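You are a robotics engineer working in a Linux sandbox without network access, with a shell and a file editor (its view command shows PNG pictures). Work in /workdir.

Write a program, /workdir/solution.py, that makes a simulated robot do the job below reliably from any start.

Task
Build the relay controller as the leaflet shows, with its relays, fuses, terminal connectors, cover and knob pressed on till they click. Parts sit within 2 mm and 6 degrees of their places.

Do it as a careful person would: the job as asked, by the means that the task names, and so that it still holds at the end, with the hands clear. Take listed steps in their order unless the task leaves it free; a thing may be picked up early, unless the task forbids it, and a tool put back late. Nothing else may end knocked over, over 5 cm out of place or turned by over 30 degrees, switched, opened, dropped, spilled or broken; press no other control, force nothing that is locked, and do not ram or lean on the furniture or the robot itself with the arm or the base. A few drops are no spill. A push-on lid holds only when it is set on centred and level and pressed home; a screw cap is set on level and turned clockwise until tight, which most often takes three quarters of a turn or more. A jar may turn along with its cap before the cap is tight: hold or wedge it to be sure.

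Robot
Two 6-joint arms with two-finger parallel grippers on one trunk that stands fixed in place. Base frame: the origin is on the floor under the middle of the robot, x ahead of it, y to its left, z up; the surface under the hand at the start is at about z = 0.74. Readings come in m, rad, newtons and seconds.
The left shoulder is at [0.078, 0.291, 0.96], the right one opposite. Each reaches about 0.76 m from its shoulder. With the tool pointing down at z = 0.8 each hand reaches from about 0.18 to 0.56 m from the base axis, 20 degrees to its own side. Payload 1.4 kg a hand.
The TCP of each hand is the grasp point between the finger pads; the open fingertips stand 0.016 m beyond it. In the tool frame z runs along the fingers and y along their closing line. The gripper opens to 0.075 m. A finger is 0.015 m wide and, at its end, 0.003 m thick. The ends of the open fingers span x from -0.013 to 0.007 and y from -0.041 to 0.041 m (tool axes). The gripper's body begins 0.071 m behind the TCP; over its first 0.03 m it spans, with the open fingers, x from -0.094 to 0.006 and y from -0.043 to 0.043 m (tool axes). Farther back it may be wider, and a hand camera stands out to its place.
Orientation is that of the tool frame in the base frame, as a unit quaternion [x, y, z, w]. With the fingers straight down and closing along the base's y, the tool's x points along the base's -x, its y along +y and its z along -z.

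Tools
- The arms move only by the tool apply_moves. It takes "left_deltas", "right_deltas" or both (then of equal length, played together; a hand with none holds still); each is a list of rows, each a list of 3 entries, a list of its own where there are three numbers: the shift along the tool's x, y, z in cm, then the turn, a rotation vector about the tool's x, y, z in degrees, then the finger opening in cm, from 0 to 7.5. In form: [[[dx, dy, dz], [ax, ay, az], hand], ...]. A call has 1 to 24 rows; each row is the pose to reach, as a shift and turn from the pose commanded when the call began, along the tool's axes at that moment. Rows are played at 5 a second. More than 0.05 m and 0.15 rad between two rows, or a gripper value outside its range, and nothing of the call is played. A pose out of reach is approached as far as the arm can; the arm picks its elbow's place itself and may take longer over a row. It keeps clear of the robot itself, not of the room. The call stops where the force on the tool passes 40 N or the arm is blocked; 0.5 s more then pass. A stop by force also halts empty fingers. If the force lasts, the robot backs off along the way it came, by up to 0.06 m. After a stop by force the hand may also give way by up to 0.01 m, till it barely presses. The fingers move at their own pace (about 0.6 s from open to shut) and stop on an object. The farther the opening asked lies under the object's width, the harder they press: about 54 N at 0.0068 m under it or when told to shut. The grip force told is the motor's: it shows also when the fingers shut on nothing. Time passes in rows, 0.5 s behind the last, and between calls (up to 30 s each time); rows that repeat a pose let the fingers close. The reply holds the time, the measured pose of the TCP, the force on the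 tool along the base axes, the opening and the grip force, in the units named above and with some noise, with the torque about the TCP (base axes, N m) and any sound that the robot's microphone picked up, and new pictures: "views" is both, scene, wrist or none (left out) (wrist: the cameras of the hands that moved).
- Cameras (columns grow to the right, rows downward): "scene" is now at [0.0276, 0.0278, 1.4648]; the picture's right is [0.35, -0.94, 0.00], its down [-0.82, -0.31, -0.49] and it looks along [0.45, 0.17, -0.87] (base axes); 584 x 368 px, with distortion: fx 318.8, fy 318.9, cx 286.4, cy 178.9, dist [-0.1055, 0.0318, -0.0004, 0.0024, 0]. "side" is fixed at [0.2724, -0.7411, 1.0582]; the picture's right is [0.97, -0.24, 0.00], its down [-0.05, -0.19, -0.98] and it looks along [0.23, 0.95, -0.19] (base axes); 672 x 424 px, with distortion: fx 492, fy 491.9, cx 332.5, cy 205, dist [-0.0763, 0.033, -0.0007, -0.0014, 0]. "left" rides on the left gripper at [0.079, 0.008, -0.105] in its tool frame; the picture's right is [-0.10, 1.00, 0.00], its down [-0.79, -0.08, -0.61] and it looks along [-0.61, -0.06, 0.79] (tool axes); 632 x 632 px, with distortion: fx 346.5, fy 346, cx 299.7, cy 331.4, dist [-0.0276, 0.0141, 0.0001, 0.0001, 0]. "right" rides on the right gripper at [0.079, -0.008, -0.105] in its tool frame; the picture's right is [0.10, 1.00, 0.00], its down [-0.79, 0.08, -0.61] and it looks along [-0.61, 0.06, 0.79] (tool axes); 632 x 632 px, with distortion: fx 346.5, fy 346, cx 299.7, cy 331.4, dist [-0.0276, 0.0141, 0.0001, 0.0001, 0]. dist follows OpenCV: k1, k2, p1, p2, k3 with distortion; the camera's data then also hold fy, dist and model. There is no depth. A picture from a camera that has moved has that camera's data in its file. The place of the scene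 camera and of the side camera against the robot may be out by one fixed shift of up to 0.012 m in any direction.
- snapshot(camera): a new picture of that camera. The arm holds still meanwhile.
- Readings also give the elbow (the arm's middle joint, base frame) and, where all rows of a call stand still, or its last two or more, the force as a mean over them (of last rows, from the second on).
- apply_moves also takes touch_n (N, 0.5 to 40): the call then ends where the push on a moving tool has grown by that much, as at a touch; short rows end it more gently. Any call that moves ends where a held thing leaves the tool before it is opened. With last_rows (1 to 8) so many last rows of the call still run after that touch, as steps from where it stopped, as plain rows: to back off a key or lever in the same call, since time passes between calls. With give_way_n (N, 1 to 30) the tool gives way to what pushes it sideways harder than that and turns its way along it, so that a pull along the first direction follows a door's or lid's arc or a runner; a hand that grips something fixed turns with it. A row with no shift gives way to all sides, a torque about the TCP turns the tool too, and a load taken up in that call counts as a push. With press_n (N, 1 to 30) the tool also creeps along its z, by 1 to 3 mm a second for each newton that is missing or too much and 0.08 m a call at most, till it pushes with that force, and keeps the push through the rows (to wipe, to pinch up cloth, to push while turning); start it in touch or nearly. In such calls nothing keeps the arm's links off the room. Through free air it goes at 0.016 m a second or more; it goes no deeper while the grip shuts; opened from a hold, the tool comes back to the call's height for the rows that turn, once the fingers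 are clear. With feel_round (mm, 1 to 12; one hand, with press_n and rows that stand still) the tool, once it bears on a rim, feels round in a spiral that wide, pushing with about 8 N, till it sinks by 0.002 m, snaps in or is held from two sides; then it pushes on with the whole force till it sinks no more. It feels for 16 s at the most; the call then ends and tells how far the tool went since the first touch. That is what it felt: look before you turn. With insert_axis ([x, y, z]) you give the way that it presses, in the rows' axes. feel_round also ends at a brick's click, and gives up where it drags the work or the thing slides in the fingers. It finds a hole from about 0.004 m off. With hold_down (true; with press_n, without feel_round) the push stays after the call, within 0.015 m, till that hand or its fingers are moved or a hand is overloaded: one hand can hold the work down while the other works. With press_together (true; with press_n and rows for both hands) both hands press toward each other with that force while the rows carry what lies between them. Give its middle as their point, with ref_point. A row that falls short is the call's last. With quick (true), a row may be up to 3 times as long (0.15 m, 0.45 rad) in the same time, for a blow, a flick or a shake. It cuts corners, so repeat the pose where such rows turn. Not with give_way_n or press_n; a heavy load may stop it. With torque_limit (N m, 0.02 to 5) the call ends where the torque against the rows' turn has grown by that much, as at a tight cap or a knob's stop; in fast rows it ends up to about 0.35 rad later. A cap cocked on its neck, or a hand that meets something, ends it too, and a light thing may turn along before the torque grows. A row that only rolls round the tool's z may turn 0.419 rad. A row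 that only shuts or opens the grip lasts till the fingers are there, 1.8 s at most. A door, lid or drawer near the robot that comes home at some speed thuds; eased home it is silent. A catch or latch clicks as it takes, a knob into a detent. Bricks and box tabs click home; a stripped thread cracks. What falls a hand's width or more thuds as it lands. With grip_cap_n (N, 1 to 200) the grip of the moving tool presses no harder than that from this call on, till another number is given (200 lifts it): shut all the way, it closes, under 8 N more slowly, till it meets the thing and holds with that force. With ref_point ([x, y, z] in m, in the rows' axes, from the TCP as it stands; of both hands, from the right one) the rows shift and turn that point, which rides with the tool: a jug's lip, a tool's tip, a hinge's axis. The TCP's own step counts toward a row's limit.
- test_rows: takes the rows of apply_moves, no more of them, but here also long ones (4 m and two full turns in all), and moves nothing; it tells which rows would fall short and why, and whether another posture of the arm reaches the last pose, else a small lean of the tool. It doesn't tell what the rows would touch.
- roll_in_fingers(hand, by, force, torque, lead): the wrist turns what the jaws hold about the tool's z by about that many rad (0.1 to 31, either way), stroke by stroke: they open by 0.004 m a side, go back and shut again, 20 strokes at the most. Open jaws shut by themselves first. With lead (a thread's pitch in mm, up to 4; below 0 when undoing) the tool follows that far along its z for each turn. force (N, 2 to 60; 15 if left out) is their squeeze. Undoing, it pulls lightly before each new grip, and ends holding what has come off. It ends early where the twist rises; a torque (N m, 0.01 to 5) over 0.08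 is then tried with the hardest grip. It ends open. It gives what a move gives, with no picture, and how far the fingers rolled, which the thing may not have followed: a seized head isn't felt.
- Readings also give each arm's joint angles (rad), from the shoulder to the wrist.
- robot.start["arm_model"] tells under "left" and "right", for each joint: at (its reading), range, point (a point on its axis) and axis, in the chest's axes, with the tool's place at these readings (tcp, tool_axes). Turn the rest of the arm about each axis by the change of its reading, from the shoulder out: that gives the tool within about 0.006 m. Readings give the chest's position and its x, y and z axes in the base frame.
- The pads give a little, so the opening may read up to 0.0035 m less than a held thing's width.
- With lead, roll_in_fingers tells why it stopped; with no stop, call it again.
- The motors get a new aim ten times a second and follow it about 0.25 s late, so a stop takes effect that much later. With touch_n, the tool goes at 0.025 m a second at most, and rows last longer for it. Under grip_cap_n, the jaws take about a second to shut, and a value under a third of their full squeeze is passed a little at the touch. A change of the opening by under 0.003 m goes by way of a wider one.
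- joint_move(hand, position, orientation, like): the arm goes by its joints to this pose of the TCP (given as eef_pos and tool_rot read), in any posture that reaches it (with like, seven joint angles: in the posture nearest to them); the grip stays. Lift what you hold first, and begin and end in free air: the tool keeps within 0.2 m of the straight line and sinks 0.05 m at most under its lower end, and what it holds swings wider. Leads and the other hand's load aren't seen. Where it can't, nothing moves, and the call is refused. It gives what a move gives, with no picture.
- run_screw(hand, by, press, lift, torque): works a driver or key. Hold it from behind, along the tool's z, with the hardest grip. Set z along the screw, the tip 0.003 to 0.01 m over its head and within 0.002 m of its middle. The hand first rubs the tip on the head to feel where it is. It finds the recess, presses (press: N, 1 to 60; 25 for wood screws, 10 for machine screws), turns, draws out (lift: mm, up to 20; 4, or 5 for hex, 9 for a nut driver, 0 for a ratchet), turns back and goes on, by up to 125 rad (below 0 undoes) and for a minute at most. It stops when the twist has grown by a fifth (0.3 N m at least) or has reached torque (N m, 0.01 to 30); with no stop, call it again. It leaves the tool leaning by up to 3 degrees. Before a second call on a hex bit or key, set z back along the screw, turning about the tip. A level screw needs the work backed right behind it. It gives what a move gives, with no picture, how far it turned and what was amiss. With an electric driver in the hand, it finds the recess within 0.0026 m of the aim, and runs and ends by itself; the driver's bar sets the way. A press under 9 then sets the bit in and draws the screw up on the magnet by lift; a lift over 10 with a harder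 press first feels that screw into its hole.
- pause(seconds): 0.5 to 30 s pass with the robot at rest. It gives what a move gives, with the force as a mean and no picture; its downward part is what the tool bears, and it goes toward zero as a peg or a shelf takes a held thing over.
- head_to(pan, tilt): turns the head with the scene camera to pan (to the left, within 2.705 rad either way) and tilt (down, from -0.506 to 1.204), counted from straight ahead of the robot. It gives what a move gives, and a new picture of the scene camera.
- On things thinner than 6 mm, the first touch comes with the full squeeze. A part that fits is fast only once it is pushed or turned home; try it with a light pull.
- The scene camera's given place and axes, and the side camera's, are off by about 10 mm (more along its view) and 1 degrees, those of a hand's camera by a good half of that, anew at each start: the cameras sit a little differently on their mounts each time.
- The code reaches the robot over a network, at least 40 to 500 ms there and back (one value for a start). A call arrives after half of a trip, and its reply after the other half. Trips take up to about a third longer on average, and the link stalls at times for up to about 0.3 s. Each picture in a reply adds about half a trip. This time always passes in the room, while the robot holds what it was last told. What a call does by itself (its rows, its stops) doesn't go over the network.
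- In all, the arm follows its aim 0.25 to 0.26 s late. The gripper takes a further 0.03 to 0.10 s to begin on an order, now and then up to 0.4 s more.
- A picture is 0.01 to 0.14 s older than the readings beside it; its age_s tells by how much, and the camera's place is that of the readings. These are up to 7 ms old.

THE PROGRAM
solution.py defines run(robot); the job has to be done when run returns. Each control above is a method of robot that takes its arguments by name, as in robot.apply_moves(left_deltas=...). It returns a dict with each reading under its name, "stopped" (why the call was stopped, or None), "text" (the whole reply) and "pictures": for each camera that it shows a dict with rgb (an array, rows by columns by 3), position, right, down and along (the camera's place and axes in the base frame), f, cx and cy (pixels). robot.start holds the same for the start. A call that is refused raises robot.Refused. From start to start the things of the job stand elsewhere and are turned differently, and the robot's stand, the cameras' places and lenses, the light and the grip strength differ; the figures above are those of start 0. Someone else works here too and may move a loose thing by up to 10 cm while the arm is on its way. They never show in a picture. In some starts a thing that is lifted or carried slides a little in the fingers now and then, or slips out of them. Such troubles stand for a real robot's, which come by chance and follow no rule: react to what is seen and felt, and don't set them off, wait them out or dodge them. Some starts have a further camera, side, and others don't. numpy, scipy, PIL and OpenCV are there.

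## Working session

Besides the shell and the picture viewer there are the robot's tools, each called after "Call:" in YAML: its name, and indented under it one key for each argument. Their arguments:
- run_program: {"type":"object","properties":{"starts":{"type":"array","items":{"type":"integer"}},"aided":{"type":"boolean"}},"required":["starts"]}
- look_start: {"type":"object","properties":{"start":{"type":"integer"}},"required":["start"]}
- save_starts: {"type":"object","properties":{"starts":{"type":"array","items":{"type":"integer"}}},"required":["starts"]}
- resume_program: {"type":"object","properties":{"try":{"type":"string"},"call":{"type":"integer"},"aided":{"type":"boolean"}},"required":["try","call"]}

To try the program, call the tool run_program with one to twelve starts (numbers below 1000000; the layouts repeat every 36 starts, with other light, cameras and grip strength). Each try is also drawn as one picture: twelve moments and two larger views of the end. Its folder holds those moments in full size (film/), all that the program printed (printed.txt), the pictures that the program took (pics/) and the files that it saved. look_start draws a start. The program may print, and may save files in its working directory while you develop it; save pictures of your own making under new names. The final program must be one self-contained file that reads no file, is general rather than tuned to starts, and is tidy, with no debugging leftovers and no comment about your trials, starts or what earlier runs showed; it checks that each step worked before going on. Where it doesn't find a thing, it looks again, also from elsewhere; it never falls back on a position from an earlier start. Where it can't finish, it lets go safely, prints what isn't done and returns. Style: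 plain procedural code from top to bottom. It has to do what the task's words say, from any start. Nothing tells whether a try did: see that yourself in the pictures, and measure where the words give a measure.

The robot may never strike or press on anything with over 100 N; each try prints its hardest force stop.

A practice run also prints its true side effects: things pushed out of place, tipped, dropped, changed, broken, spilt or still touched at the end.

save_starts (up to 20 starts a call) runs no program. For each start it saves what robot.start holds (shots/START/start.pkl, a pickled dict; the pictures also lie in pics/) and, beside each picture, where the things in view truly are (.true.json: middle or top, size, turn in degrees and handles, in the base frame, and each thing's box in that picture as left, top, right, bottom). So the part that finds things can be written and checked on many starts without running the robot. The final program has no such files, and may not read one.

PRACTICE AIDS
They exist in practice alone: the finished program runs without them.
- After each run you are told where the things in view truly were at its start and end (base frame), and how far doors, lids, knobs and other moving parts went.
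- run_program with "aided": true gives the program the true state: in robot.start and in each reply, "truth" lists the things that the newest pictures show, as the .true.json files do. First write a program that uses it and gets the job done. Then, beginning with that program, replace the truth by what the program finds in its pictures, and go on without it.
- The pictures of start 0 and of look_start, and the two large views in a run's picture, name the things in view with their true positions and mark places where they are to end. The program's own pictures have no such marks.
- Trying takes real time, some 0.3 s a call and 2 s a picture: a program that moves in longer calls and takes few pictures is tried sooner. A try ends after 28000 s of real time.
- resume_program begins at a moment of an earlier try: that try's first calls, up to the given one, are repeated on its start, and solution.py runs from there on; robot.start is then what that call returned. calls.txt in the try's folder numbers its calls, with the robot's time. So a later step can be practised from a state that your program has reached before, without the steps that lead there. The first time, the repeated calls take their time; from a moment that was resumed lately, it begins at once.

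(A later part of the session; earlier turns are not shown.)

```bash
cd /workdir; cat src/d_motion.py src/e_calib.py src/i_unit.py
```

```text
# ---------------------------------------------------------------- moving

def reading(hand):
    reply = link["reply"]
    return frame(Rotation.from_quat(reply[hand + "_tool_rot"]).as_matrix(), np.array(reply[hand + "_eef_pos"]) * 1000)


def corrected(hand, read):
    return forward(hand, inverse(hand, read) + arms[hand]["offset"])


def tool(hand):
    """Where the tool truly is, as far as the calibration tells."""
    return corrected(hand, reading(hand))


def opening(hand):
    return link["reply"][hand + "_finger_gap"] * 1000


def support(hand):
    """The upward force on a hand."""
    return link["reply"][hand + "_force"][2]


def strain(hand, pose, push, point):
    """How far the soft joints must be told to go beyond a pose to push with a force at a point of the tool."""
    places = carry(forward(hand, inverse(hand, pose) + np.vstack([np.zeros(6), np.eye(6) / 100])), [point])[:, 0]
    return (places[1:] - places[0]) @ push * np.degrees(1) ** 2 / 10 / STIFFNESS


def listen(reply):
    link["clicks"] += any(word in str(reply.get("heard")) for word in ("snap", "click"))
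    return reply


def in_short_steps(hand, angles):
    """Joint angles from those last asked, with more between any two that are too far apart for one row."""
    angles = np.vstack([arms[hand]["asked"], angles])
    poses = forward(hand, angles)
    counts = [int(max(norm(step[:3]) / 45, norm(step[3:]) / 7.9)) + 1
              for step in map(untwist, inv(poses[:-1]) @ poses[1:])]
    return np.concatenate([np.linspace(a, b, count + 1)[1:] for a, b, count in zip(angles, angles[1:], counts)])


def drive(hand, angles, gap=None):
    """Takes the joints through these angles from those last asked; true if all rows ran."""
    arm, angles = arms[hand], in_short_steps(hand, angles)
    arm["gap"] = arm["gap"] if gap is None else float(np.clip(gap, 0, 75))
    for first in range(0, len(angles), 24):
        batch = angles[first:first + 24]
        steps = map(untwist, inv(forward(hand, arm["asked"] - arm["offset"])) @ forward(hand, batch - arm["offset"]))
        rows = [[(step[:3] / 10).tolist(), step[3:].tolist(), arm["gap"] / 10] for step in steps]
        link["reply"] = listen(link["robot"].apply_moves(**{hand + "_deltas": rows}))
        arm["asked"] = batch[-1]
        if link["reply"]["stopped"] or any("out of reach" in key for key in link["reply"]):
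            arm["asked"] = inverse(hand, tool(hand))
            return False
    return True


def play(hand, path, gap=None):
    """Plays tool poses through free air, taking up what the joints have fallen short so far."""
    arms[hand]["asked"] = inverse(hand, tool(hand))
    return drive(hand, inverse(hand, np.array(path)), gap)


def straight(start, end, step=40.0):
    """Poses along a straight line, without its start."""
    way = untwist(inv(start) @ end)
    count = int(max(norm(way[:3]) / step, norm(way[3:]) / 7.5)) + 1
    return [start @ twist(way * (k + 1) / count) for k in range(count)]


def sweep(hand, start, end):
    """Poses along an even motion of the joints that never dips, without its start."""
    first, last = inverse(hand, start), inverse(hand, end)
    for count in range(1, 200):
        share = np.linspace(0, 1, count + 1)
        path = forward(hand, first + share[:, None] * (last - first))
        path[:, 2, 3] = np.maximum(path[:, 2, 3], start[2, 3] + share * (end[2, 3] - start[2, 3]))
        steps = inv(path[:-1]) @ path[1:]
        if norm(steps[:, :3, 3], axis=1).max() < 44 and np.trace(steps, axis1=1, axis2=2).min() > 2 + 2 * np.cos(0.135):
            return list(path[1:])


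def move(hand, goal):
    return play(hand, straight(tool(hand), goal) + [goal])


def settle(hand, goal, tolerance):
    """Moves to a pose, and again for what the soft joints fell short."""
    for _ in range(5):
        miss = untwist(inv(tool(hand)) @ goal)
        if norm(miss[:3]) < tolerance and norm(miss[3:]) < max(0.7, tolerance / 2):
            break
        move(hand, goal)


def glide(hand, goal, heights):
    """Comes down on a pose by stages, each joint from one side, so that friction and play do not spoil the aim."""
    reach = norm((goal[:3, 3] - shoulder(hand))[:2])
    slope = 0.03 * np.array([1, 0, 0, 0, reach / 190, 1.6])   # degrees per mm of height
    for height in [h for h in heights if h <= 25 or leeway(hand, shift(0, 0, h) @ goal) > 0]:
        here = inverse(hand, tool(hand))
        there = inverse(hand, shift(0, 0, height) @ goal) + min(height, 30) * slope
        count = int(min(norm(forward(hand, there)[:3, 3] - tool(hand)[:3, 3]) / 2, 7)) + 2
        if not play(hand, forward(hand, np.r_[np.linspace(here, there, count + 1)[1:], [there]])) or support(hand) > 9:
            return False
    return True


def bear(hand, pose, push, point, rows=5):
    """Goes evenly to a pose at which a point of the tool pushes with a force."""
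    aim = inverse(hand, pose) + strain(hand, pose, push, point)
    return drive(hand, np.r_[np.linspace(arms[hand]["asked"], aim, rows + 1)[1:], [aim] * 2])


def land(hand, step):
    """Lowers the tool from free air by six steps at most; true if it has come to bear on something."""
    start, free = tool(hand), min(support(hand), 3)
    arms[hand]["asked"] = inverse(hand, start)
    for depth in step * np.arange(1, 7):
        if not bear(hand, shift(0, 0, -depth) @ start, 0 * UP, 0 * UP, 2) or support(hand) > free + 1.6:
            return True
    return False


def unloaded(hand, attitude, point):
    """The pose, turned like another, at which a point of the tool stays where it is but does not push."""
    here = carry(tool(hand), [point])[0] + 0.1 * support(hand) * UP
    return shift(*(here - carry(attitude, [point])[0])) @ attitude


def relax(hand, point):
    """Takes the push off a hand that has pressed."""
    bear(hand, unloaded(hand, tool(hand), point), -0.5 * UP, point)


def set_fingers(hand, gap):
    play(hand, [tool(hand)] * 4, gap)


def look(hand):
    """A picture from a hand's camera, with the fingers as they stand in it."""
    arm, picture = arms[hand], listen(link["robot"].snapshot(camera=hand))["pictures"][hand]
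    read = camera_pose(picture) @ inv(arm["stated eye"])
    view = view_of(picture, corrected(hand, read) @ arm["eye"])
    view.update(hand=hand, stated=inverse(hand, read), tool=corrected(hand, read))
    view["screens"] = [(shape_of(finger_solids(opening(hand)) + [PALM]), view["tool"])]
    return view


def overview(pan, tilt):
    """A picture from the head's camera."""
    link["reply"] = link["robot"].head_to(pan=pan, tilt=tilt)
    picture = link["reply"]["pictures"]["scene"]
    return dict(view_of(picture, camera_pose(picture) @ link["head"]), hand=None,
                stated=camera_pose(picture), screens=[])


def find_fingers(hand):
    """Calibrates the place of a hand's camera by its open fingers."""
    view = look(hand)
    shape, pose = shape_of(finger_solids(opening(hand))), view["tool"]
    trials = pose @ shift(*lattice(spread(18, 1.5), spread(14, 1.5), spread(22, 4)).T)
    firmness = np.diag(1 / np.array([6, 6, 8, 0.5, 0.5, 0.5]) ** 2)
    best = max((fit(view, shape, trial, firmness, expected=pose) for trial in by_edges(view, shape, pose, trials)),
               key=lambda result: result["share"])
    if best["share"] > 0.55:
        arms[hand]["eye"] = arms[hand]["finger eye"] = inv(best["pose"]) @ view["pose"]
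        arms[hand]["finger weight"] = best["weight"]


def begin(robot):
    link.update(robot=robot, reply=robot.start, head=np.eye(4), clicks=0)
    things.clear()
    for hand in SIDE:
        eye = inv(reading(hand)) @ camera_pose(robot.start["pictures"][hand])
        arms[hand] = {"offset": np.zeros(6), "stated eye": eye, "eye": eye, "finger eye": eye,
                      "finger weight": np.zeros((6, 6)), "gap": 75.0, "load": None, "parked": False}



# ---------------------------------------------------------------- finding large things

def lying_flat(kind, x, y, yaw):
    return shift(x, y, TABLE_Z - SHAPES[kind]["low"][2]) @ turn(Z, yaw)


def levelled(kind, pose):
    return lying_flat(kind, *pose[:2, 3], heading(pose[:2, 0]))


def best_fit(view, shape, trials, loose, apart=10, keep=3):
    """A large thing's best fit from among trial poses."""
    firmness, results = slack(trials[0], UP, 30, 15, *((15, 3) if loose else (4, 1))), []
    blurs, reaches = ((7, 3.5), (6, 4, 2.5, 2)) if view["hand"] else ((3, 1.5), (3, 2, 2))
    for trial in by_colours(view, shape, trials, apart, keep):
        rough = blend(view, shape, trial, firmness, view["screens"], blurs)
        results.append(fit(view, shape, rough, firmness, view["screens"], reaches))
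        if results[-1]["share"] > 0.7:
            break
    return max(results, key=lambda result: result["share"])


def sight(view, thing, reach, loose=False):
    """Finds a large thing within reach of where it was."""
    x, y, yaw = lattice(spread(reach, 7), spread(reach, 7), spread(min(reach / 3, 42), 7)).T
    return best_fit(view, thing["shape"], thing["pose"] @ shift(x, y, 0) @ turn(Z, yaw), loose)


def yellow_end(view, pose):
    """Above zero where the housing's yellow mark shows as a pose has it, below zero where it shows at the other end."""
    marks = carry(pose @ turn(Z, np.array([0, 180])), lattice([-87, -85], np.arange(-48, -33, 2), [16]))
    pixels = project(view, marks)
    yellow = (sample(view["tint"], pixels)[..., 1] > 0.45).mean(1) - 0.4
    return (yellow * within(view, pixels).all(1)) @ (1, -1)


# ---------------------------------------------------------------- calibrating the arms and cameras

def solve_calibration(sightings):
    """Joint offsets, camera mounts and landmark places that agree best with all sightings."""
    marks = list({id(s["thing"]): s["thing"] for s in sightings}.values())
    which = [[mark is s["thing"] for mark in marks].index(True) for s in sightings]
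    noise = np.diag(np.array([1, 1, 1, 0.25, 0.25, 0.25]) ** 2)
    scales = [np.linalg.cholesky(inv(inv(s["weight"] + 1e-4 * np.eye(6)) + noise * (1 if s["hand"] else 16))).T
              for s in sightings]
    fingers = {hand: np.linalg.cholesky(arms[hand]["finger weight"] + 1e-6 * np.eye(6)).T for hand in SIDE}

    def unpack(v):
        offsets = {hand: v[12 * i:12 * i + 6] for i, hand in enumerate(SIDE)}
        eyes = {hand: arms[hand]["stated eye"] @ twist(v[12 * i + 6:12 * i + 12]) for i, hand in enumerate(SIDE)}
        places = [lying_flat(mark["kind"], *place) for mark, place in zip(marks, v[30:].reshape(-1, 3))]
        return offsets, eyes, twist(v[24:30]), places

    def misfits(v):
        offsets, eyes, head, places = unpack(v)
        errors = []
        for s, index, scale in zip(sightings, which, scales):
            camera = (forward(s["hand"], s["stated"] + offsets[s["hand"]]) @ eyes[s["hand"]] if s["hand"]
                      else s["stated"] @ head)
            error = scale @ untwist(inv(camera @ s["seen"]) @ places[index])
            errors.append(error / (1 + error @ error / 12) ** 0.4)
        for i, hand in enumerate(SIDE):
            errors += [offsets[hand] / (1, 1.5, 1.5, 2, 2, 3), v[12 * i + 6:12 * i + 12] / (6, 6, 8, 0.4, 0.4, 0.4),
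                       fingers[hand] @ untwist(arms[hand]["finger eye"] @ inv(eyes[hand]))]
        return np.concatenate(errors + [v[24:30] / (10, 10, 15, 1, 1, 1)])

    first = [np.r_[arms[hand]["offset"], untwist(inv(arms[hand]["stated eye"]) @ arms[hand]["eye"])] for hand in SIDE]
    first += [untwist(link["head"])] + [np.r_[mark["pose"][:2, 3], heading(mark["pose"][:2, 0])] for mark in marks]
    result = least_squares(misfits, np.concatenate(first), max_nfev=12, x_scale="jac")
    offsets, eyes, link["head"], places = unpack(result.x)
    for hand in SIDE:
        arms[hand].update(offset=offsets[hand], eye=eyes[hand])
    for mark, place in zip(marks, places):
        mark["pose"] = place


def sighting(view, thing, result):
    return dict(hand=view["hand"], stated=view["stated"], seen=inv(view["pose"]) @ result["pose"],
                weight=result["weight"], thing=thing)


# ---------------------------------------------------------------- the controller as the leaflet shows it

def seat_at(x, y, z, *yaws):
    """The poses that a part may take in the housing, from its place on the board."""
    return shift(x, y, PCB_TOP + z) @ turn(Z, np.array(yaws or [0]))


PCB_TOP = 10.6
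STEPS = [
    [("board", seat_at(0, 0, 0))],
    [("relay", seat_at(x, 0, 1)) for x in (-66, -45, -24, -3)],
    [("yellow fuse", seat_at(20, 0, 1, 0, 180)), ("red fuse", seat_at(37, 0, 1, 0, 180))],
    [("green connector", seat_at(x, -41, 0.7)) for x in (-46, 0, 46)],
    [("grey connector", seat_at(30, 41, 0.7, 180)), ("orange connector", seat_at(-46, 41, 0.7, 180))],
    [("cover", seat_at(0, 0, 5.4))],
    [("knob", seat_at(63, 0, 43, 0, 15))],
]


def joined(shape, part, pose):
    """A shape with a part's shape added to it."""
    added = [(carry(pose, corners), colour, edged) for corners, colour, edged in part["solids"]]
    return shape_of(shape["solids"] + added, 2.2)
```

```bash
cd /workdir; cat src/k_hands.py
```

```text
# ---------------------------------------------------------------- travelling

SAFE_Z = TABLE_Z + 82
FINGERTIP = np.array([1.3, 0, 16])   # in the tool's frame


def radial(hand, points):
    """The heading of points from an arm's shoulder, and their distance from it."""
    out = (points - shoulder(hand))[..., :2]
    return heading(out), norm(out, axis=-1)


def lowest(hand, poses):
    """The height of the lowest point of a hand and its load."""
    load = arms[hand]["load"]
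    points = [(0, 0, 16), *lattice([-96, 9], [-66, 66], [-60]), *lattice([101], [-26, 26], [-101])]
    if load:
        points += list(carry(inv(load["grip"]), load["shape"]["corners"] - (0, 0, 15 * (load["kind"] in LARGE))))
    return carry(poses, points)[..., 2].min(-1)


def way_up(hand, pose):
    """Poses that lead from one near the table to a safe height, and then in from the leaflet."""
    bearing, distance = radial(hand, pose[:3, 3])
    inward = np.arange(0, 200, 4)[:, None] * -turn(Z, bearing)[:2, 0]
    raised = shift(*inward.T, max(0, SAFE_Z - lowest(hand, pose))) @ pose
    first, easy = ((leeway(hand, raised) > spare).argmax() for spare in (1, 6))
    return [raised[first], raised[int(np.clip((distance - 520) / 4, max(first, easy * (easy < 10)), len(raised) - 1))]]


def travel(hand, goal, gap=None):
    """Takes a hand to a safe height over a pose, the other hand having made way; false if it was stopped."""
    for other in SIDE:
        if other != hand:
            park(other)
    arms[hand]["parked"] = False
    return fly(hand, goal, gap)


def fly(hand, goal, gap=None):
    here, (up, out), (down, back) = tool(hand), way_up(hand, tool(hand)), way_up(hand, goal)
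    rise, path = straight(here, up), []
    if up[2, 3] > here[2, 3] + 20:
        rise = straight(here, shift(0, 0, 16) @ here, 9) + straight(shift(0, 0, 16) @ here, up) + [up]
    if norm((here - goal)[:2, 3]) > 40 or slant(here[:3, :3].T, goal[:3, :3].T).max() > 20:
        path += straight(up, out) * int(norm(up - out) > 1)
        arc = np.array(sweep(hand, out, back))
        arc[:, 2, 3] += np.maximum(0, SAFE_Z - lowest(hand, arc))
        path += list(arc) + [back] * 3
    else:
        path += straight(up, down) + [down] * 3
    if gap in (None, arms[hand]["gap"]) or up[2, 3] < here[2, 3] + 5:
        arrived = play(hand, rise + path, gap)
    else:
        arrived = play(hand, rise) and drive(hand, inverse(hand, np.array(path)), gap)
    return arrived and (path[-1] is down or norm(back - down) < 1 or move(hand, down))


def park(hand):
    if not arms[hand]["parked"]:
        arms[hand]["parked"] = fly(hand, shift(110, 555 * SIDE[hand], 1000) @ pointing(79 * SIDE[hand]), 75)


def viewpoint(hand, target, postures, distance):
    """The first pose in reach, of some rolls, pitches and outward tilts, from which the camera sees a target."""
    roll, pitch, outward = np.transpose(postures)
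    poses = turn(Z, radial(hand, target)[0]) @ turn(Y, -outward) @ pointing(roll, pitch)
    poses[:, :3, 3] = target - poses[:, :3, :3] @ carry(arms[hand]["eye"], [distance * unit(np.array([0, -0.3, 1]))])[0]
    poses[:, 2, 3] += np.maximum(0, SAFE_Z - lowest(hand, poses))
    usable = (leeway(hand, poses) > 5) & (room(relief(), poses, gripper_points(75)) == len(MARGINS) - 1)
    return poses[usable.argmax()] if usable.any() else None


def look_at(hand, target, postures, distance):
    """A picture of a place on the table from a hand's camera, or None."""
    pose = viewpoint(hand, target, postures, distance)
    if pose is None or not travel(hand, pose, 75):
        return None
    settle(hand, pose, 12)
    return look(hand)


# ---------------------------------------------------------------- getting ready

HEAD_POSES = [(0.15, 0.9), (0.5, 0.85), (-0.25, 0.95)]
CALIBRATION_POSTURES = [(0, 0), (0, 28), (-45, 15), (-90, 0), (-90, -25), (45, -10), (90, 0), (90, 25)]


def survey(number=0):
    for hand in SIDE:
        park(hand)
    return overview(*HEAD_POSES[number % len(HEAD_POSES)])


def find_all_large():
    """Finds the tray, the board, the cover and the housing with the head's camera; gives those sightings."""
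    sightings = []
    for number in range(len(HEAD_POSES)):
        view = survey(number)
        find_leaflet(view)
        for kind in ("tray", "board", "cover", "housing"):
            result = None if known(kind) else find_large(view, kind)
            if result:
                things.append(dict(kind=kind, shape=SHAPES[kind], pose=levelled(kind, result["pose"])))
                sightings.append(sighting(view, things[-1], result))
        find_leaflet(view)
        if all(known(kind) for kind in LARGE):
            break
    if not all(known(kind) for kind in ("board", "cover", "housing")):
        raise RuntimeError("the housing, the board or the cover is not to be seen")
    return sightings


def look_at_marks(hand, marks, number):
    """A picture of one of the large things in one of the calibration postures, or None if none is in reach."""
    for outward in (0, 15, 30, 45):
        posture = [(*CALIBRATION_POSTURES[number], outward)]
        in_reach = [mark["pose"][:3, 3] for mark in marks
                    if viewpoint(hand, mark["pose"][:3, 3], posture, 290) is not None]
        if in_reach:
            return look_at(hand, in_reach[-1 if number == 1 else number % len(in_reach)], posture, 290)
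    return None


def calibrate(sightings):
    """Looks at the large things in many postures, to learn where the hands and cameras truly are."""
    for hand in SIDE:
        count = 0
        marks = [thing for thing in things if thing["kind"] in LARGE]
        marks.sort(key=lambda thing: radial(hand, thing["pose"][:3, 3])[1])
        for number in range(len(CALIBRATION_POSTURES)):
            view = look_at_marks(hand, marks, number)
            for mark in marks if view else []:
                shown = in_plain_sight(view, outskirts(mark), covered(view, view["screens"], 5)).mean() > 0.7
                if shown and norm(mark["pose"][:3, 3] - view["pose"][:3, 3]) < 430:
                    result = sight(view, mark, 35 if count < 3 else 14, True)
                    if result["share"] > 0.55:
                        sightings.append(sighting(view, mark, result))
                        count += 1
            if count and (number < 3 or number == len(CALIBRATION_POSTURES) - 1):
                solve_calibration(sightings)
        if count < 3 and hand == BUILDER:
            raise RuntimeError("the hand's camera does not make out the large parts")
    solve_calibration(sightings)


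def get_ready():
    for hand in SIDE:
        park(hand)
        find_fingers(hand)
    calibrate(find_all_large())
    view = survey()
    find_leaflet(view)
    notice(view)


# ---------------------------------------------------------------- seeking, taking and setting down

def inspect(thing, number=0):
    """Looks at a thing from near; true if it is there, and then its pose is exact."""
    target = middle_of(thing)
    first = thing.get("taker") or (BUILDER if radial(BUILDER, target)[1] < 575 else None)
    hands = sorted(SIDE, key=lambda hand: (hand != first, radial(hand, target)[1]))
    postures = lattice(np.roll([0, 40, -40], -number), [12, 25, 38, 0, -15], [0])
    view = look_at(hands[0], target, postures, 290 if thing["kind"] in LARGE else 195)
    view = view or look_at(hands[0], target, postures, 340) or look_at(hands[1], target, postures, 300)
    seen = notice(view) if view else []
    for other in seen:
        if other["kind"] in PAINTS and (other is thing or not other["sure"]) and norm(middle_of(other) - target) < 85:
            other["sure"] = examine(view, other)
    if thing["kind"] == "housing" and thing["shape"] is SHAPES["housing"] and view:
        mark = yellow_end(view, thing["pose"])
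        thing["pose"] = thing["pose"] @ turn(Z, 180 * (mark < 0))
        if abs(mark) < 0.3:
            return False
    return any(other is thing for other in seen) and thing.get("sure", True)


def locate(kind):
    """A loose part of some kind, freshly seen from near; it is sought anew where it is not found."""
    for number in range(9):
        candidates = sorted(known(kind), key=lambda thing: (-thing.get("handled", 0), thing.get("doubts", 0),
                                                            radial(BUILDER, middle_of(thing))[1]))
        if candidates and candidates[0].get("doubts", 0) < 2:
            thing, before = candidates[0], middle_of(candidates[0])
            failures = thing.get("doubts", 0) + len(thing.get("tried", []))
            if inspect(thing, failures) and norm(middle_of(thing) - before) < 40:
                thing["doubts"] = 0
                return thing
            thing.update(doubts=thing.get("doubts", 0) + 1, handled=0)
            continue
        view = survey(number)
        notice(view)
        for thing in candidates:
            thing["doubts"] = 0
            result = find_large(view, kind) if kind in LARGE else None
            if result:
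                thing["pose"] = levelled(kind, result["pose"])
    raise RuntimeError(f"the {kind} is not to be found")


def refit(view, shape, pose, firmness, others, reach):
    """Fits a body that may lie some mm off its expected pose, in its plane of freedom."""
    results = [fit(view, shape, pose, firmness, others, (6, 4, 3, 2))]
    if results[0]["share"] < 0.62:
        spreads, axes = np.linalg.eigh(inv(firmness))
        offsets = lattice(*[np.linspace(-reach, reach, 9)] * 3) * np.sqrt(spreads[3:]) @ axes[:, 3:].T
        trials = np.array([pose @ twist(offset) for offset in offsets])
        results += [fit(view, shape, trial, firmness, others, (5, 3, 2), pose)
                    for trial in by_edges(view, shape, pose, trials, others, 2)]
    return max(results, key=lambda result: result["share"] + 0.06 * (result is results[0]))


def neighbours(thing):
    return bodies(other for other in things if other is not thing and (other.get("sure") or other["kind"] in LARGE)
                  and norm((outskirts(other) - middle_of(thing))[:, :2], axis=1).min() < 70)


def holds(hand):
    return opening(hand) > 2.5


def touch_tray(helper, tray, hand):
    """Sets the shut fingertips of a helping hand on the tray, clear of the other hand; gives that pose, or None."""
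    x, y, yaw, pitch = lattice(spread(90, 10), spread(80, 20), np.arange(0, 360, 30), [0, 35, 48, -35]).T
    poses = shift(x, y, tray["shape"]["high"][2] + 2) @ pointing(yaw, pitch) @ shift(*-FINGERTIP)
    body = shape_of([block(*(np.array(box) + (-22, 22)), FINGER) for box in GRIPPER_BODY], 50)
    things.append(dict(kind="hand", shape=body, pose=tool(hand)))
    cost = efforts(helper, relief(), tray["pose"][None], poses, np.zeros(len(poses), int))[0][0]
    away = (carry(tray["pose"] @ poses, [FINGERTIP]) - carry(things.pop()["pose"], [FINGERTIP]))[:, 0, :2]
    cost += np.where(away[:, 1] * SIDE[helper] > 50, norm(away, axis=1) / 1.5, np.inf)
    pose, arms[helper]["parked"] = tray["pose"] @ poses[cost.argmin()], False
    if not (np.isfinite(cost.min()) and fly(helper, pose, 0) and glide(helper, pose, (22, 9, 3))):
        return None
    land(helper, 3)
    return pose


def work_loose(hand, tray):
    """Rocks the load out of the tray while the other hand holds that down; false if it stays fast."""
    helper, = set(SIDE) - {hand}
    grip, hold, free = arms[hand]["load"]["grip"], touch_tray(helper, tray, hand), False
    start, arms[hand]["asked"] = tool(hand) @ inv(grip), inverse(hand, tool(hand))
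    if hold is None:
        return False
    for stroke in range(24):
        if support(helper) < 14:
            arms[helper]["asked"] = inverse(helper, tool(helper))
            bear(helper, unloaded(helper, hold, FINGERTIP), -24 * UP, FINGERTIP, 8)
        bear(hand, start @ turn(X, 14 * (-1) ** stroke) @ grip, 7 * UP, FINGERTIP, 8)
        free = (tool(hand) @ inv(grip) - start)[2, 3] > 14 and support(helper) >= 14
        if free:
            break
    bear(hand, shift(0, 0, 30 * free) @ start @ grip, 0 * UP, FINGERTIP)
    relax(helper, FINGERTIP)
    lift_clear(helper)
    return free


def take(thing, move):
    """Grips a thing as planned; false if it was not where it had been or was not caught."""
    hand, gap = move["hand"], move["width"] + 8 + min(10, 2 * move["margins"][0] - 2)
    stuck = may_stick(thing)
    thing.update(tried=thing.get("tried", []) + [move["grip"]], taker=hand)
    if not travel(hand, thing["pose"] @ move["grip"], gap):
        return False
    for near in (True, False):
        if near:
            glide(hand, thing["pose"] @ move["grip"], (40, 24))
        else:
            settle(hand, way_up(hand, thing["pose"] @ move["grip"])[0], 8)
        view = look(hand)
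        firmness = slack(thing["pose"], UP, *((6, 3, 8, 0.25) if stuck else (3.5, 3, 3, 0.25)))
        result = refit(view, thing["shape"], thing["pose"], firmness, view["screens"] + neighbours(thing), 3)
        if result["share"] > 0.42 and norm((result["pose"] - thing["pose"])[:3, 3]) < 13:
            break
    else:
        return False
    goal = result["pose"] @ move["grip"]
    if not glide(hand, goal, (13, 4, 0) if near else (40, 24, 13, 4, 0)):
        return False
    x, _, z, _, pitch, _ = untwist(inv(goal) @ tool(hand))
    set_fingers(hand, 0)
    if not holds(hand) or (move["goal"] is not None and abs(opening(hand) + 1.2 - move["width"]) > 3.5):
        set_fingers(hand, gap)
        return False
    forget(thing)
    thing.update(grip=move["grip"] @ shift(x, 0, z) @ turn(Y, pitch), handled=link["reply"]["clock"],
                 tried=[], taker=None)
    arms[hand]["load"] = thing
    if stuck and not work_loose(hand, known("tray")[0]):
        things.append(let_go(hand, 10))
    return arms[hand]["load"] is not None


def lift_clear(hand):
    path = straight(tool(hand), shift(0, 0, 32) @ tool(hand), 9)
    play(hand, path + path[-1:])


def let_go(hand, slackness):
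    """Opens the fingers a little and lifts them clear; the thing counts as lying where it was held."""
    thing, arms[hand]["load"] = arms[hand]["load"], None
    thing["pose"] = tool(hand) @ inv(thing["grip"])
    set_fingers(hand, opening(hand) + slackness)
    lift_clear(hand)
    return thing


def lost(hand):
    """Notes that a thing has left the fingers, somewhere on the way."""
    thing, arms[hand]["load"] = arms[hand]["load"], None
    if thing["kind"] in PAINTS:
        thing.update(roughly(thing["kind"], tool(hand)[:3, 3]))
    else:
        thing["pose"] = levelled(thing["kind"], tool(hand) @ inv(thing["grip"]))
    things.append(thing)


def in_fingers(view, thing, looseness):
    """Where a load is expected in a picture, and how firmly; a fuse, seen from above, does not show its tilt."""
    pose = view["tool"] @ inv(thing["grip"])
    spin = 0.1 if family(thing["kind"]) == "fuse" else 3 * looseness
    return pose, slack(pose, view["tool"][:3, 1], 1.5 * looseness, spin, 0.5 * looseness, 0.8 * looseness)


def check_grip(hand, view, others, reach):
    """Measures how the load sits in the fingers, in which it may have slid."""
    thing = arms[hand]["load"]
    result = refit(view, thing["shape"], *in_fingers(view, thing, 1), view["screens"] + others, reach)
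    if result["share"] > 0.4:
        thing["grip"] = inv(result["pose"]) @ view["tool"]


def carry_to(hand, pose):
    """Brings the load over a pose; false if it was lost."""
    for _ in range(3):
        if travel(hand, pose @ arms[hand]["load"]["grip"]) or not holds(hand):
            break
    if not holds(hand):
        lost(hand)
    return holds(hand)


def set_down(hand, pose, margin=6):
    """Sets the load down on the table; false if it was lost on the way or if the place is taken."""
    thing = arms[hand]["load"]
    if not (carry_to(hand, pose) and glide(hand, pose @ thing["grip"], (25,))):
        return False
    check_grip(hand, look(hand), [], 3)
    if not glide(hand, pose @ thing["grip"], (10, 3)):
        return False
    land(hand, 2.5)
    let_go(hand, 8 + min(6, 2 * margin - 2))
    thing.update(pose=pose, sure=True)
    things.append(thing)
    return True


def set_aside_load(hand):
    """Sets what a hand holds, if anything, down at a free place."""
    part = arms[hand]["load"]
    if part is None:
        return
    layers = relief()
    places = free_places(part, layers, RESTS[1:3] if family(part["kind"]) == "fuse" else RESTS[:1])
    cost = efforts(hand, layers, places, part["grip"][None], np.array([round(opening(hand))]))[0][:, 0]
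    while arms[hand]["load"]:
        if not np.isfinite(cost).any():
            raise RuntimeError(f"there is no room to set the {part['kind']} down")
        set_down(hand, places[cost.argmin()])
        cost[norm((places - places[cost.argmin()])[:, :2, 3], axis=1) < 60] = np.inf


def transfer(move):
    """Sets the load down as planned, or else anywhere; true if it is at the planned place."""
    done = set_down(move["hand"], move["target"], move["margins"][1])
    set_aside_load(move["hand"])
    return done
```

```bash
cd /workdir; cat src/l_fit.py src/j_world.py
```

```text
# ---------------------------------------------------------------- pressing parts home

# For each part: how far over its seat it may first touch, under what height it is pressed, under what height
# it stands safely in its guides, and the forces with which it is pressed.
FITS = {"board": (13, 3.5, 3.5, (14,)), "relay": (6, 5.25, 4.2, (17, 23, 28)), "fuse": (8, 7.1, 6.2, (18, 22)),
        "connector": (6.2, 3, 2, (15, 22)), "cover": (13, 4, 4, (18, 26)), "knob": (10.5, 7, 7, (15, 24))}
LEVEL_LANDING = ("relay", "fuse", "connector")   # these come to rest at a known height when they miss
# Where a part is slid to find its seat: mm across the line between the fingers, and along it.
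SEARCH = [(0, 0), (0, 0), (0.8, 0.1), (-0.8, -0.1), (0.3, 0.6), (-0.3, -0.6), (2, 0), (-2, 0.2), (3, -0.2), (-3, 0)]


def find_housing(view, housing, others):
    """Fits the housing with all that is in it; true if it was made out."""
    firmness = slack(housing["pose"], UP, 4, 2, 2, 1)
    result = refit(view, housing["shape"], housing["pose"], firmness, view["screens"] + others, 2.5)
    made_out = result["share"] > 0.45 and result["found"] > 50
    if made_out:
        housing["pose"] = result["pose"]
    return made_out


def misfit(seat, pose, shape):
    """How a part lies against its seat, in the housing's axes: its shift, its turn and its highest lift."""
    error = inv(shift(*seat[:3, 3])) @ pose @ inv(seat) @ shift(*seat[:3, 3])
    lift = (carry(pose, shape["corners"]) - carry(seat, shape["corners"]))[shape["corners"][:, 2] < 8.5, 2].max()
    return np.r_[error[:2, 3], 0], heading(error[:2, 0]), lift


def held_misfit(hand, housing, seat):
    """Looks how the load lies against its seat; None if the housing is not made out."""
    view, part = look(hand), arms[hand]["load"]
    if not find_housing(view, housing, [(part["shape"], view["tool"] @ inv(part["grip"]))]):
        return None
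    result = fit(view, part["shape"], *in_fingers(view, part, 0.5), view["screens"] + bodies([housing]), (3, 2))
    pose = inv(housing["pose"]) @ result["pose"]
    lift, touch = misfit(seat, pose, part["shape"])[2], FITS[family(part["kind"])][0]
    ray = (inv(housing["pose"]) @ view["pose"])[:3, 3] - carry(pose, [(0, 0, 28)])[0]
    if family(part["kind"]) in LEVEL_LANDING and part.get("misjudged") is None and 2.5 < lift < touch + 2.5:
        part["misjudged"] = touch - lift   # a camera tells distance less surely than direction
    return misfit(seat, shift(*ray / ray[2] * (part.get("misjudged") or 0)) @ pose, part["shape"])


def press(hand, housing, seat, aim, below):
    """Presses the load down; true if it clicks or sinks below some height over its seat."""
    part, clicks = arms[hand]["load"], link["clicks"]
    point = inv(part["grip"])[:3, 3]
    for force in FITS[family(part["kind"])][3]:
        if not bear(hand, aim, -force * UP, point, 6) or link["clicks"] > clicks:
            break
    bear(hand, aim, -8 * UP, point, 3)
    seen = None if link["clicks"] > clicks else held_misfit(hand, housing, seat)
    return link["clicks"] > clicks or (seen is not None and seen[2] < below)


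def hover(hand, housing, seat):
    """Brings the load just over its seat, a large one exactly so; gives the tool's pose, or None if it was stopped."""
    part = arms[hand]["load"]
    pose = housing["pose"] @ shift(0, 0, FITS[family(part["kind"])][0] + 2) @ seat @ part["grip"]
    for heights in ((19, 9, 3, 0), (9, 3, 0), (9, 3, 0)):
        if not glide(hand, pose, heights):
            return None
        seen = held_misfit(hand, housing, seat) if part["kind"] in LARGE else None
        if seen is None or not 0.7 < norm(seen[0]) < 8:
            break
        pose = shift(*(pose[:3, 3] - housing["pose"][:3, :3] @ seen[0])) @ turn(Z, -seen[1]) @ frame(pose[:3, :3], 0)
    return pose


def engage(hand, housing, seat):
    """Lands the load on its seat, slides it lightly till it enters and presses it down; true if it went in."""
    part, clicks = arms[hand]["load"], link["clicks"]
    touch, ready, safe, _ = FITS[family(part["kind"])]
    point, along, part["misjudged"] = inv(part["grip"])[:3, 3], (seat @ part["grip"])[:3, 1], None
    attitude, push = hover(hand, housing, seat), 0.6 if part["kind"] in LARGE else 1.4
    if attitude is None:
        return False
    land(hand, 3)
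    before, wanted, unmoved = None, None, 0
    for step in SEARCH + [None]:
        seen = held_misfit(hand, housing, seat) if holds(hand) and link["clicks"] == clicks else None
        if seen is None or norm(seen[0]) > 8 or seen[2] > touch + 8:
            return link["clicks"] > clicks
        offset, yaw, lift = seen
        if before is not None:
            push = np.clip(push + np.clip((1 + (wanted - offset) @ unit(wanted - before)) / 6, -0.35, 0.3), 0.3, 2.4)
            unmoved = unmoved + 1 if norm(offset - before) < 0.3 and norm(offset) < 2 else 0
        attitude = turn(Z, heading((tool(hand) @ inv(attitude))[:2, 0]) - yaw) @ attitude
        rest, before = unloaded(hand, attitude, point), None
        if (lift < ready and norm(offset) < 3.5) or unmoved == 3:
            if press(hand, housing, seat, shift(0, 0, -lift) @ rest, max(safe, lift - 0.7) if unmoved >= 3 else safe):
                return True
            rest = unloaded(hand, attitude, point)
        if step is not None:
            before, wanted = offset, step[0] * np.cross(along, UP) + step[1] * along
            way = housing["pose"][:3, :3] @ (wanted - offset)
            bear(hand, rest, -UP, point, 2)
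            bear(hand, shift(*way) @ rest, push * unit(way) - UP, point, 6)
            bear(hand, shift(*(way - 3 * UP)) @ rest, -7 * UP, point, 3)
    return unmoved > 5   # only its guides hold a part so fast


def seated_lift(hand, housing, part, seat):
    """How far a part that was let go stands over its seat, or None if it is not seen there."""
    view, pose = look(hand), housing["pose"] @ seat
    find_housing(view, housing, [(part["shape"], pose)])
    pose = housing["pose"] @ seat
    firmness, others = slack(pose, UP, 0.5, 1, 4, 1.5), view["screens"] + bodies([housing])
    results = [fit(view, part["shape"], shift(0, 0, lift) @ pose, firmness, others, (4, 3, 2)) for lift in (0, 3)]
    best = max(results, key=lambda result: result["share"])
    offset, _, lift = misfit(seat, inv(housing["pose"]) @ best["pose"], part["shape"])
    return lift if best["share"] > 0.35 and norm(offset) < 2 else None


def push_home(hand, housing, part, seat):
    """Presses on the top of a part with the shut fingertips till it clicks."""
    clicks = link["clicks"]
    top = seat @ shift(0, 0, HANDLES.get(part["kind"], part["shape"]["solids"][0])[0][:, 2].max() + 2)
    grips = top @ pointing(np.array([0, 180])) @ shift(*-FINGERTIP)
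    grip = grips[efforts(hand, relief(), housing["pose"][None], grips, np.zeros(2, int))[0].argmin()]
    if not (travel(hand, housing["pose"] @ grip, 0) and glide(hand, housing["pose"] @ grip, (22,))):
        return
    find_housing(look(hand), housing, [(part["shape"], housing["pose"] @ seat)])
    glide(hand, housing["pose"] @ grip, (9, 3))
    if land(hand, 3):
        aim = shift(0, 0, -1) @ unloaded(hand, housing["pose"] @ grip, FINGERTIP)
        for force in (22, 27, 32):
            if not bear(hand, aim, -force * UP, FINGERTIP, 7) or link["clicks"] > clicks:
                break
        relax(hand, FINGERTIP)
    lift_clear(hand)


def approach(hand, housing, seat):
    """Brings the load over its seat by way of a place where it and the housing show well; false if either is lost."""
    part = arms[hand]["load"]
    over = shift(0, 0, FITS[family(part["kind"])][0]) @ seat
    aside = np.array([-1, 1]) * (85 if part["kind"] in LARGE else 105)
    beside = housing["pose"] @ shift(0, aside - seat[1, 3], 48) @ seat
    beside = beside[np.argmin(radial(hand, beside[:, :3, 3])[1] + 1000 * (leeway(hand, beside @ part["grip"]) < 3))]
    if not carry_to(hand, beside):
        return False
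    settle(hand, way_up(hand, beside @ part["grip"])[0], 3)
    view = look(hand)
    check_grip(hand, view, bodies([housing]), 3)
    found = find_housing(view, housing, [(part["shape"], view["tool"] @ inv(part["grip"]))])
    if not carry_to(hand, housing["pose"] @ over):
        return False
    glide(hand, housing["pose"] @ over @ part["grip"], (22,))
    if part["kind"] != "board":
        view = look(hand)
        found = find_housing(view, housing, [(part["shape"], view["tool"] @ inv(part["grip"]))])
    return found


def make_sure(hand, housing, part, seat, clicks):
    """Lets a part go in its seat and, if it has not clicked, pushes it home; the board does not click."""
    let_go(hand, 10)
    for attempt in range(3):
        lift = seated_lift(hand, housing, part, seat)
        if link["clicks"] > clicks or (lift is not None and lift < 1.3 and (part["kind"] == "board" or attempt == 2)):
            housing["shape"] = joined(housing["shape"], part["shape"], seat)
            return
        if attempt < 2:
            push_home(hand, housing, part, seat)
    raise RuntimeError(f"the {part['kind']} does not go home")


def insert(hand, housing, seat):
    """Fits the load on its seat and presses it home; false if it is loose on the table again."""
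    part, clicks, went_in = arms[hand]["load"], link["clicks"], False
    for _ in range(2):
        if went_in or not approach(hand, housing, seat):
            break
        went_in = engage(hand, housing, seat)
        relax(hand, inv(part["grip"])[:3, 3])
    if went_in:
        make_sure(hand, housing, part, seat, clicks)
    housing["pose"] = levelled("housing", housing["pose"])
    set_aside_load(hand)
    return went_in


# ---------------------------------------------------------------- the job

def clear_away(thing, site):
    """Moves a loose thing to a free place outside the work zone."""
    size = np.ptp(thing["shape"]["corners"], axis=0).max() / 2 + 20
    for _ in range(4):
        if not inspect(thing):
            return
        places = free_places(thing, relief(), [rest_of(thing["pose"])],
                             lambda spots: distance_to_zone(site, np.c_[spots, 0 * spots[:, 0]][:, None]) > size)
        move = plan(thing, places, norm(places[:, :2, 3] - (330, 250), axis=1) / 30, False) if len(places) else None
        if move is None or (take(thing, move) and transfer(move) and move["goal"] is not None):
            return


def in_the_way(site):
    return [thing for thing in things if thing["kind"] not in ("housing", "tray", "leaflet")
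            and distance_to_zone(site, outskirts(thing)) == 0]


def place_housing():
    """Sets the housing where the building hand reaches all of it with ease."""
    for _ in range(8):
        housing = locate("housing")
        sites, costs = best_sites(housing)
        stays = site_costs(housing, housing["pose"][None])[0] < costs[0] + 20
        blockers = in_the_way(housing["pose"] if stays else sites[0])
        if blockers:
            clear_away(blockers[0], housing["pose"] if stays else sites[0])
            continue
        free = [not in_the_way(site) for site in sites]
        move = None if stays else plan(housing, sites[free], costs[free], False)
        if move is None:
            return housing
        if take(housing, move):
            transfer(move)
    return locate("housing")


def mount(kind, seats, housing):
    """Brings a part of some kind to the housing, gripping it anew as often as needed, and fits it."""
    for _ in range(16):
        part = locate(kind)
        move = plan(part, housing["pose"] @ seats, np.zeros(len(seats)), True)
        if move is None:
            near = [other for other in things if other is not part and other["kind"] in (*PAINTS, "cover", "board")
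                    and norm((outskirts(other) - middle_of(part))[:, :2], axis=1).min() < 60]
            for blocker in (in_the_way(housing["pose"]) + near)[:1]:
                clear_away(blocker, housing["pose"])
        elif take(part, move):
            if move["goal"] is None:
                transfer(move)
            elif insert(move["hand"], housing, seats[move["goal"]]):
                return
            else:
                locate("housing")
    raise RuntimeError(f"the {kind} could not be fitted")


def withdraw():
    for hand in SIDE:
        set_aside_load(hand)
        park(hand)


def run(robot):
    begin(robot)
    to_do = [task for step in STEPS for task in step]
    try:
        get_ready()
        housing = place_housing()
        while to_do:
            mount(*to_do[0], housing)
            print("fitted:", to_do.pop(0)[0])
    except (RuntimeError, ValueError, robot.Refused) as trouble:
        print(f"stopped because {trouble}; not fitted:", ", ".join(kind for kind, _ in to_do))
    try:
        withdraw()
    except (RuntimeError, ValueError, robot.Refused) as trouble:
        print("the hands are not withdrawn because", trouble)


# ---------------------------------------------------------------- keeping track of what is on the table

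def known(kind):
    return [thing for thing in things if thing["kind"] == kind]


def forget(thing):
    things[:] = [other for other in things if other is not thing]


def bodies(chosen):
    return [(thing["shape"], thing["pose"]) for thing in chosen]


def roughly(kind, spot):
    """A small part of which only the place is known."""
    _, width, height = np.sort(SHAPES[kind]["high"] - SHAPES[kind]["low"])
    bulk = drum(0, [np.hypot(width, height) / 2 + 2] * 2, (0, height), PAINTS[kind], 10)
    return dict(kind=kind, shape=shape_of([bulk], 3), pose=shift(spot[0], spot[1], TABLE_Z), sure=False)


def square(size):
    return np.ones((size, size), np.uint8)


def covered(view, hiding, border):
    """The pixels behind some bodies, or within some pixels of them."""
    mask = np.zeros(tuple(view["size"][::-1]), np.uint8)
    for shape, pose in hiding:
        if carry(inv(view["pose"]) @ pose, shape["corners"])[:, 2].max() > 20:
            mask |= outline(view, shape["solids"], pose, np.zeros(2), view["size"])
    return cv2.dilate(mask, square(2 * border + 1)) > 0


def in_plain_sight(view, points, hidden):
    pixels = project(view, points)
    return (within(view, pixels, 4) & (sample(hidden.astype(np.float32), pixels) < 0.5)
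            & (carry(inv(view["pose"]), points)[..., 2] > 20))


def table_map(view):
    """Notes the table's outline; gives a grid of spots and how far each lies within something standing there."""
    brown = cv2.morphologyEx((table_likeness(view["tint"]) > 0.2).astype(np.uint8), cv2.MORPH_OPEN, square(3))
    _, regions, stats, _ = cv2.connectedComponentsWithStats(brown)
    rows, columns = np.nonzero(regions == 1 + stats[1:, cv2.CC_STAT_AREA].argmax())
    link["table"] = ConvexHull(ground(view, np.c_[columns, rows][::5], TABLE_Z)[:, :2]).equations
    xs, ys = np.arange(100.0, 1000, 6), np.arange(-600.0, 900, 6)
    spots = lattice(xs, ys, [TABLE_Z + 8]).reshape(len(xs), len(ys), 3)
    taken = cv2.medianBlur((sample(brown.astype(np.float32), project(view, spots)) < 0.5).astype(np.uint8), 5)
    return spots, 6 * cv2.distanceTransform(taken, cv2.DIST_L2, 3) * on_table(spots[:, :, None], 8)


def find_large(view, kind):
    """Seeks a large thing all over the table, next to the leaflet last; gives its fit, or None."""
    spots, depth = table_map(view)
    shape = known(kind)[0]["shape"] if known(kind) else SHAPES[kind]
    half, yaws = min(shape["high"][:2]), np.arange(0, 180 if kind in ("tray", "housing") else 360, 12)
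    for shunned in ({*LARGE, "leaflet"} - {kind}, {*LARGE} - {kind}):
        others = covered(view, bodies(thing for thing in things if thing["kind"] in shunned), 0)
        chosen = (depth > 0.6 * half) & (depth < 1.3 * half + 20) & in_plain_sight(view, spots, others)
        x, y, _ = spots[::2, ::2][chosen[::2, ::2]].T
        if len(x):
            result = best_fit(view, shape,
                              lying_flat(kind, x[:, None], y[:, None], yaws).reshape(-1, 4, 4), True, 25, 12)
            if result["share"] > 0.5 and slant(result["pose"][:3, 2], UP) < 10:
                return result
    return None


def find_leaflet(view):
    """Marks the ground under and behind the standing leaflet as out of bounds."""
    spots, depth = table_map(view)
    large = covered(view, bodies(thing for thing in things if thing["kind"] in LARGE), 8)
    core = (depth > 26) & in_plain_sight(view, spots, large)
    count, regions, stats, _ = cv2.connectedComponentsWithStats(core.astype(np.uint8))
    if count > 1:
        region = (regions == 1 + stats[1:, cv2.CC_STAT_AREA].argmax()).astype(np.uint8)
        corners = cv2.convexHull(spots[cv2.dilate(region, square(9)) * depth > 0][:, :2].astype(np.float32))[:, 0]
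        things[:] = [thing for thing in things if thing["kind"] != "leaflet"]
        solid = np.array([(x, y, z) for x, y in corners.astype(float) for z in (0, 240)]), WHITE, True
        things.append(dict(kind="leaflet", shape=shape_of([solid], 3), pose=shift(0, 0, TABLE_Z)))


def table_top(view):
    """The pixels that lie well within the table's outline, and those too far off for a hand's camera."""
    spots = ground(view, np.stack(np.meshgrid(*(np.arange(1.5, size, 4) for size in view["size"])), -1), TABLE_Z)
    far = norm(spots - view["pose"][:3, 3], axis=-1) > (520 if view["hand"] else np.inf)
    return [cv2.resize(mask.astype(np.uint8), tuple(view["size"])) > 0
            for mask in (on_table(spots[:, :, None], 7), far)]


def blobs(view):
    """Kind, pixel and place of each patch of colour that may be a loose small part, and the hidden pixels."""
    border, opened, least_girth = (9, 3, 8) if view["hand"] else (2, 1, 5)
    labels, (table, far), found = view["labels"], table_top(view), []
    large = bodies(thing for thing in things if thing["kind"] not in (*PAINTS, "tray"))
    hidden = covered(view, large, border) | covered(view, view["screens"], 24) | far
    neutral = (((labels >= NEUTRAL) | (view["image"].max(-1) < 52))
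               & ~covered(view, bodies(known("tray")), border) & table)
    for index, kind in enumerate(list(PAINTS)[:NEUTRAL] + [None]):
        mask = ((labels == index if kind else neutral) & ~hidden).astype(np.uint8)
        mask = cv2.morphologyEx(mask, cv2.MORPH_OPEN, square(max(opened, 2 * (kind is None))))
        mask = cv2.morphologyEx(mask, cv2.MORPH_CLOSE, square(border | 1))
        _, regions, stats, centres = cv2.connectedComponentsWithStats(mask)
        spots = ground(view, centres[1:], TABLE_Z + 25)
        spots = np.where(over_tray(spots)[:, None], spots, ground(view, centres[1:], TABLE_Z + 12))
        scales = carry(inv(view["pose"]), spots)[:, 2] / view["focal"][0]
        areas = stats[1:, cv2.CC_STAT_AREA] * scales ** 2
        least_area, inset = (130, -4) if kind else (180, 8)
        for k in np.nonzero((areas > least_area) & (areas < 3500) & on_table(spots[:, None], inset))[0]:
            region = (regions == k + 1).astype(np.uint8)
            if (2 * cv2.distanceTransform(region, cv2.DIST_L2, 3).max() - 1) * scales[k] > least_girth:
                shade = kind or ("knob" if np.median(view["image"][region > 0]) < 65 else "grey connector")
                found.append(dict(kind=shade, pixel=centres[k + 1], spot=spots[k], area=areas[k]))
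            neutral &= cv2.dilate(region, square(border + 3 | 1)) == 0
    near = 17 if view["hand"] else 26
    distinct = [blob for blob in found if not any(
        other["area"] > 1.8 * blob["area"] and norm(other["spot"] - blob["spot"]) < near for other in found)]
    return distinct, hidden


def follow_large(view, thing):
    """Brings the pose of a large thing up to date, if enough of it is in the picture."""
    points, _, beside = top_colours(thing["shape"])
    points = carry(thing["pose"], points[~beside])
    shown = in_plain_sight(view, points, covered(view, view["screens"], 5))
    if shown.mean() < 0.25:
        return False
    bare = (sample(table_likeness(view["tint"]), project(view, points[shown])) > 0.3).mean()
    firmness, reaches = slack(thing["pose"], UP, 5, 3, 3, 1), (8, 5, 3, 2) if view["hand"] else (3, 2)
    result = fit(view, thing["shape"], thing["pose"], firmness, view["screens"], reaches)
    if result["share"] < 0.55 and (shown.mean() > 0.6 or bare > 0.2):
        result = sight(view, thing, 105 if bare > 0.2 else 21)
    if result["share"] >= 0.55:
        thing["pose"] = levelled(thing["kind"], result["pose"])
    return result["share"] >= 0.55


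def notice(view):
    """Brings what is known up to date with a picture; gives the things seen, small ones with their pixel."""
    seen = [thing for thing in things if thing["kind"] in LARGE and follow_large(view, thing)]
    found, hidden = blobs(view)
    unseen = [thing for thing in things if thing["kind"] in PAINTS]
    for blob in sorted(found, key=lambda blob: -blob["area"]):
        distances = [norm((middle_of(thing) - blob["spot"])[:2]) + 99 * (thing["kind"] != blob["kind"])
                     for thing in unseen]
        if min(distances, default=99) < 25:
            thing = unseen.pop(int(np.argmin(distances)))
            if not thing["sure"] or min(distances) > 12:
                thing.update(roughly(blob["kind"], blob["spot"]))
        else:
            thing = roughly(blob["kind"], blob["spot"])
            things.append(thing)
        thing["pixel"] = blob["pixel"]
        seen.append(thing)
    for thing in unseen:
        if in_plain_sight(view, middle_of(thing) + lattice([-7, 7], [-7, 7], [0]), hidden).all():
            forget(thing)
    return seen


def examine(view, thing):
    """Tells from a near picture just how a small part lies; true if it is such a part."""
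    near = [other for other in things if other is not thing and (other.get("sure") or other["kind"] in LARGE)
            and norm((outskirts(other) - middle_of(thing))[:, :2], axis=1).min() < 60]
    floor = TABLE_Z + relief(*(other for other in things if other["kind"] in PAINTS))[0].take(cells(middle_of(thing)))
    best = identify(view, thing["kind"], thing["pixel"], floor, view["screens"] + bodies(near))[0]
    if best["share"] > 0.4:
        attitude, rest = best["pose"], rest_of(best["pose"])
        thing.update(shape=SHAPES[thing["kind"]], pose=attitude)
        if slant(attitude[2, :3], rest[2, :3]) < 11:
            attitude = turn(Z, heading((attitude @ inv(rest))[:2, 0])) @ rest
        thing.update(pose=resting(thing["shape"], attitude, middle_of(thing), floor), sure=True)
    return best["share"] > 0.4
```

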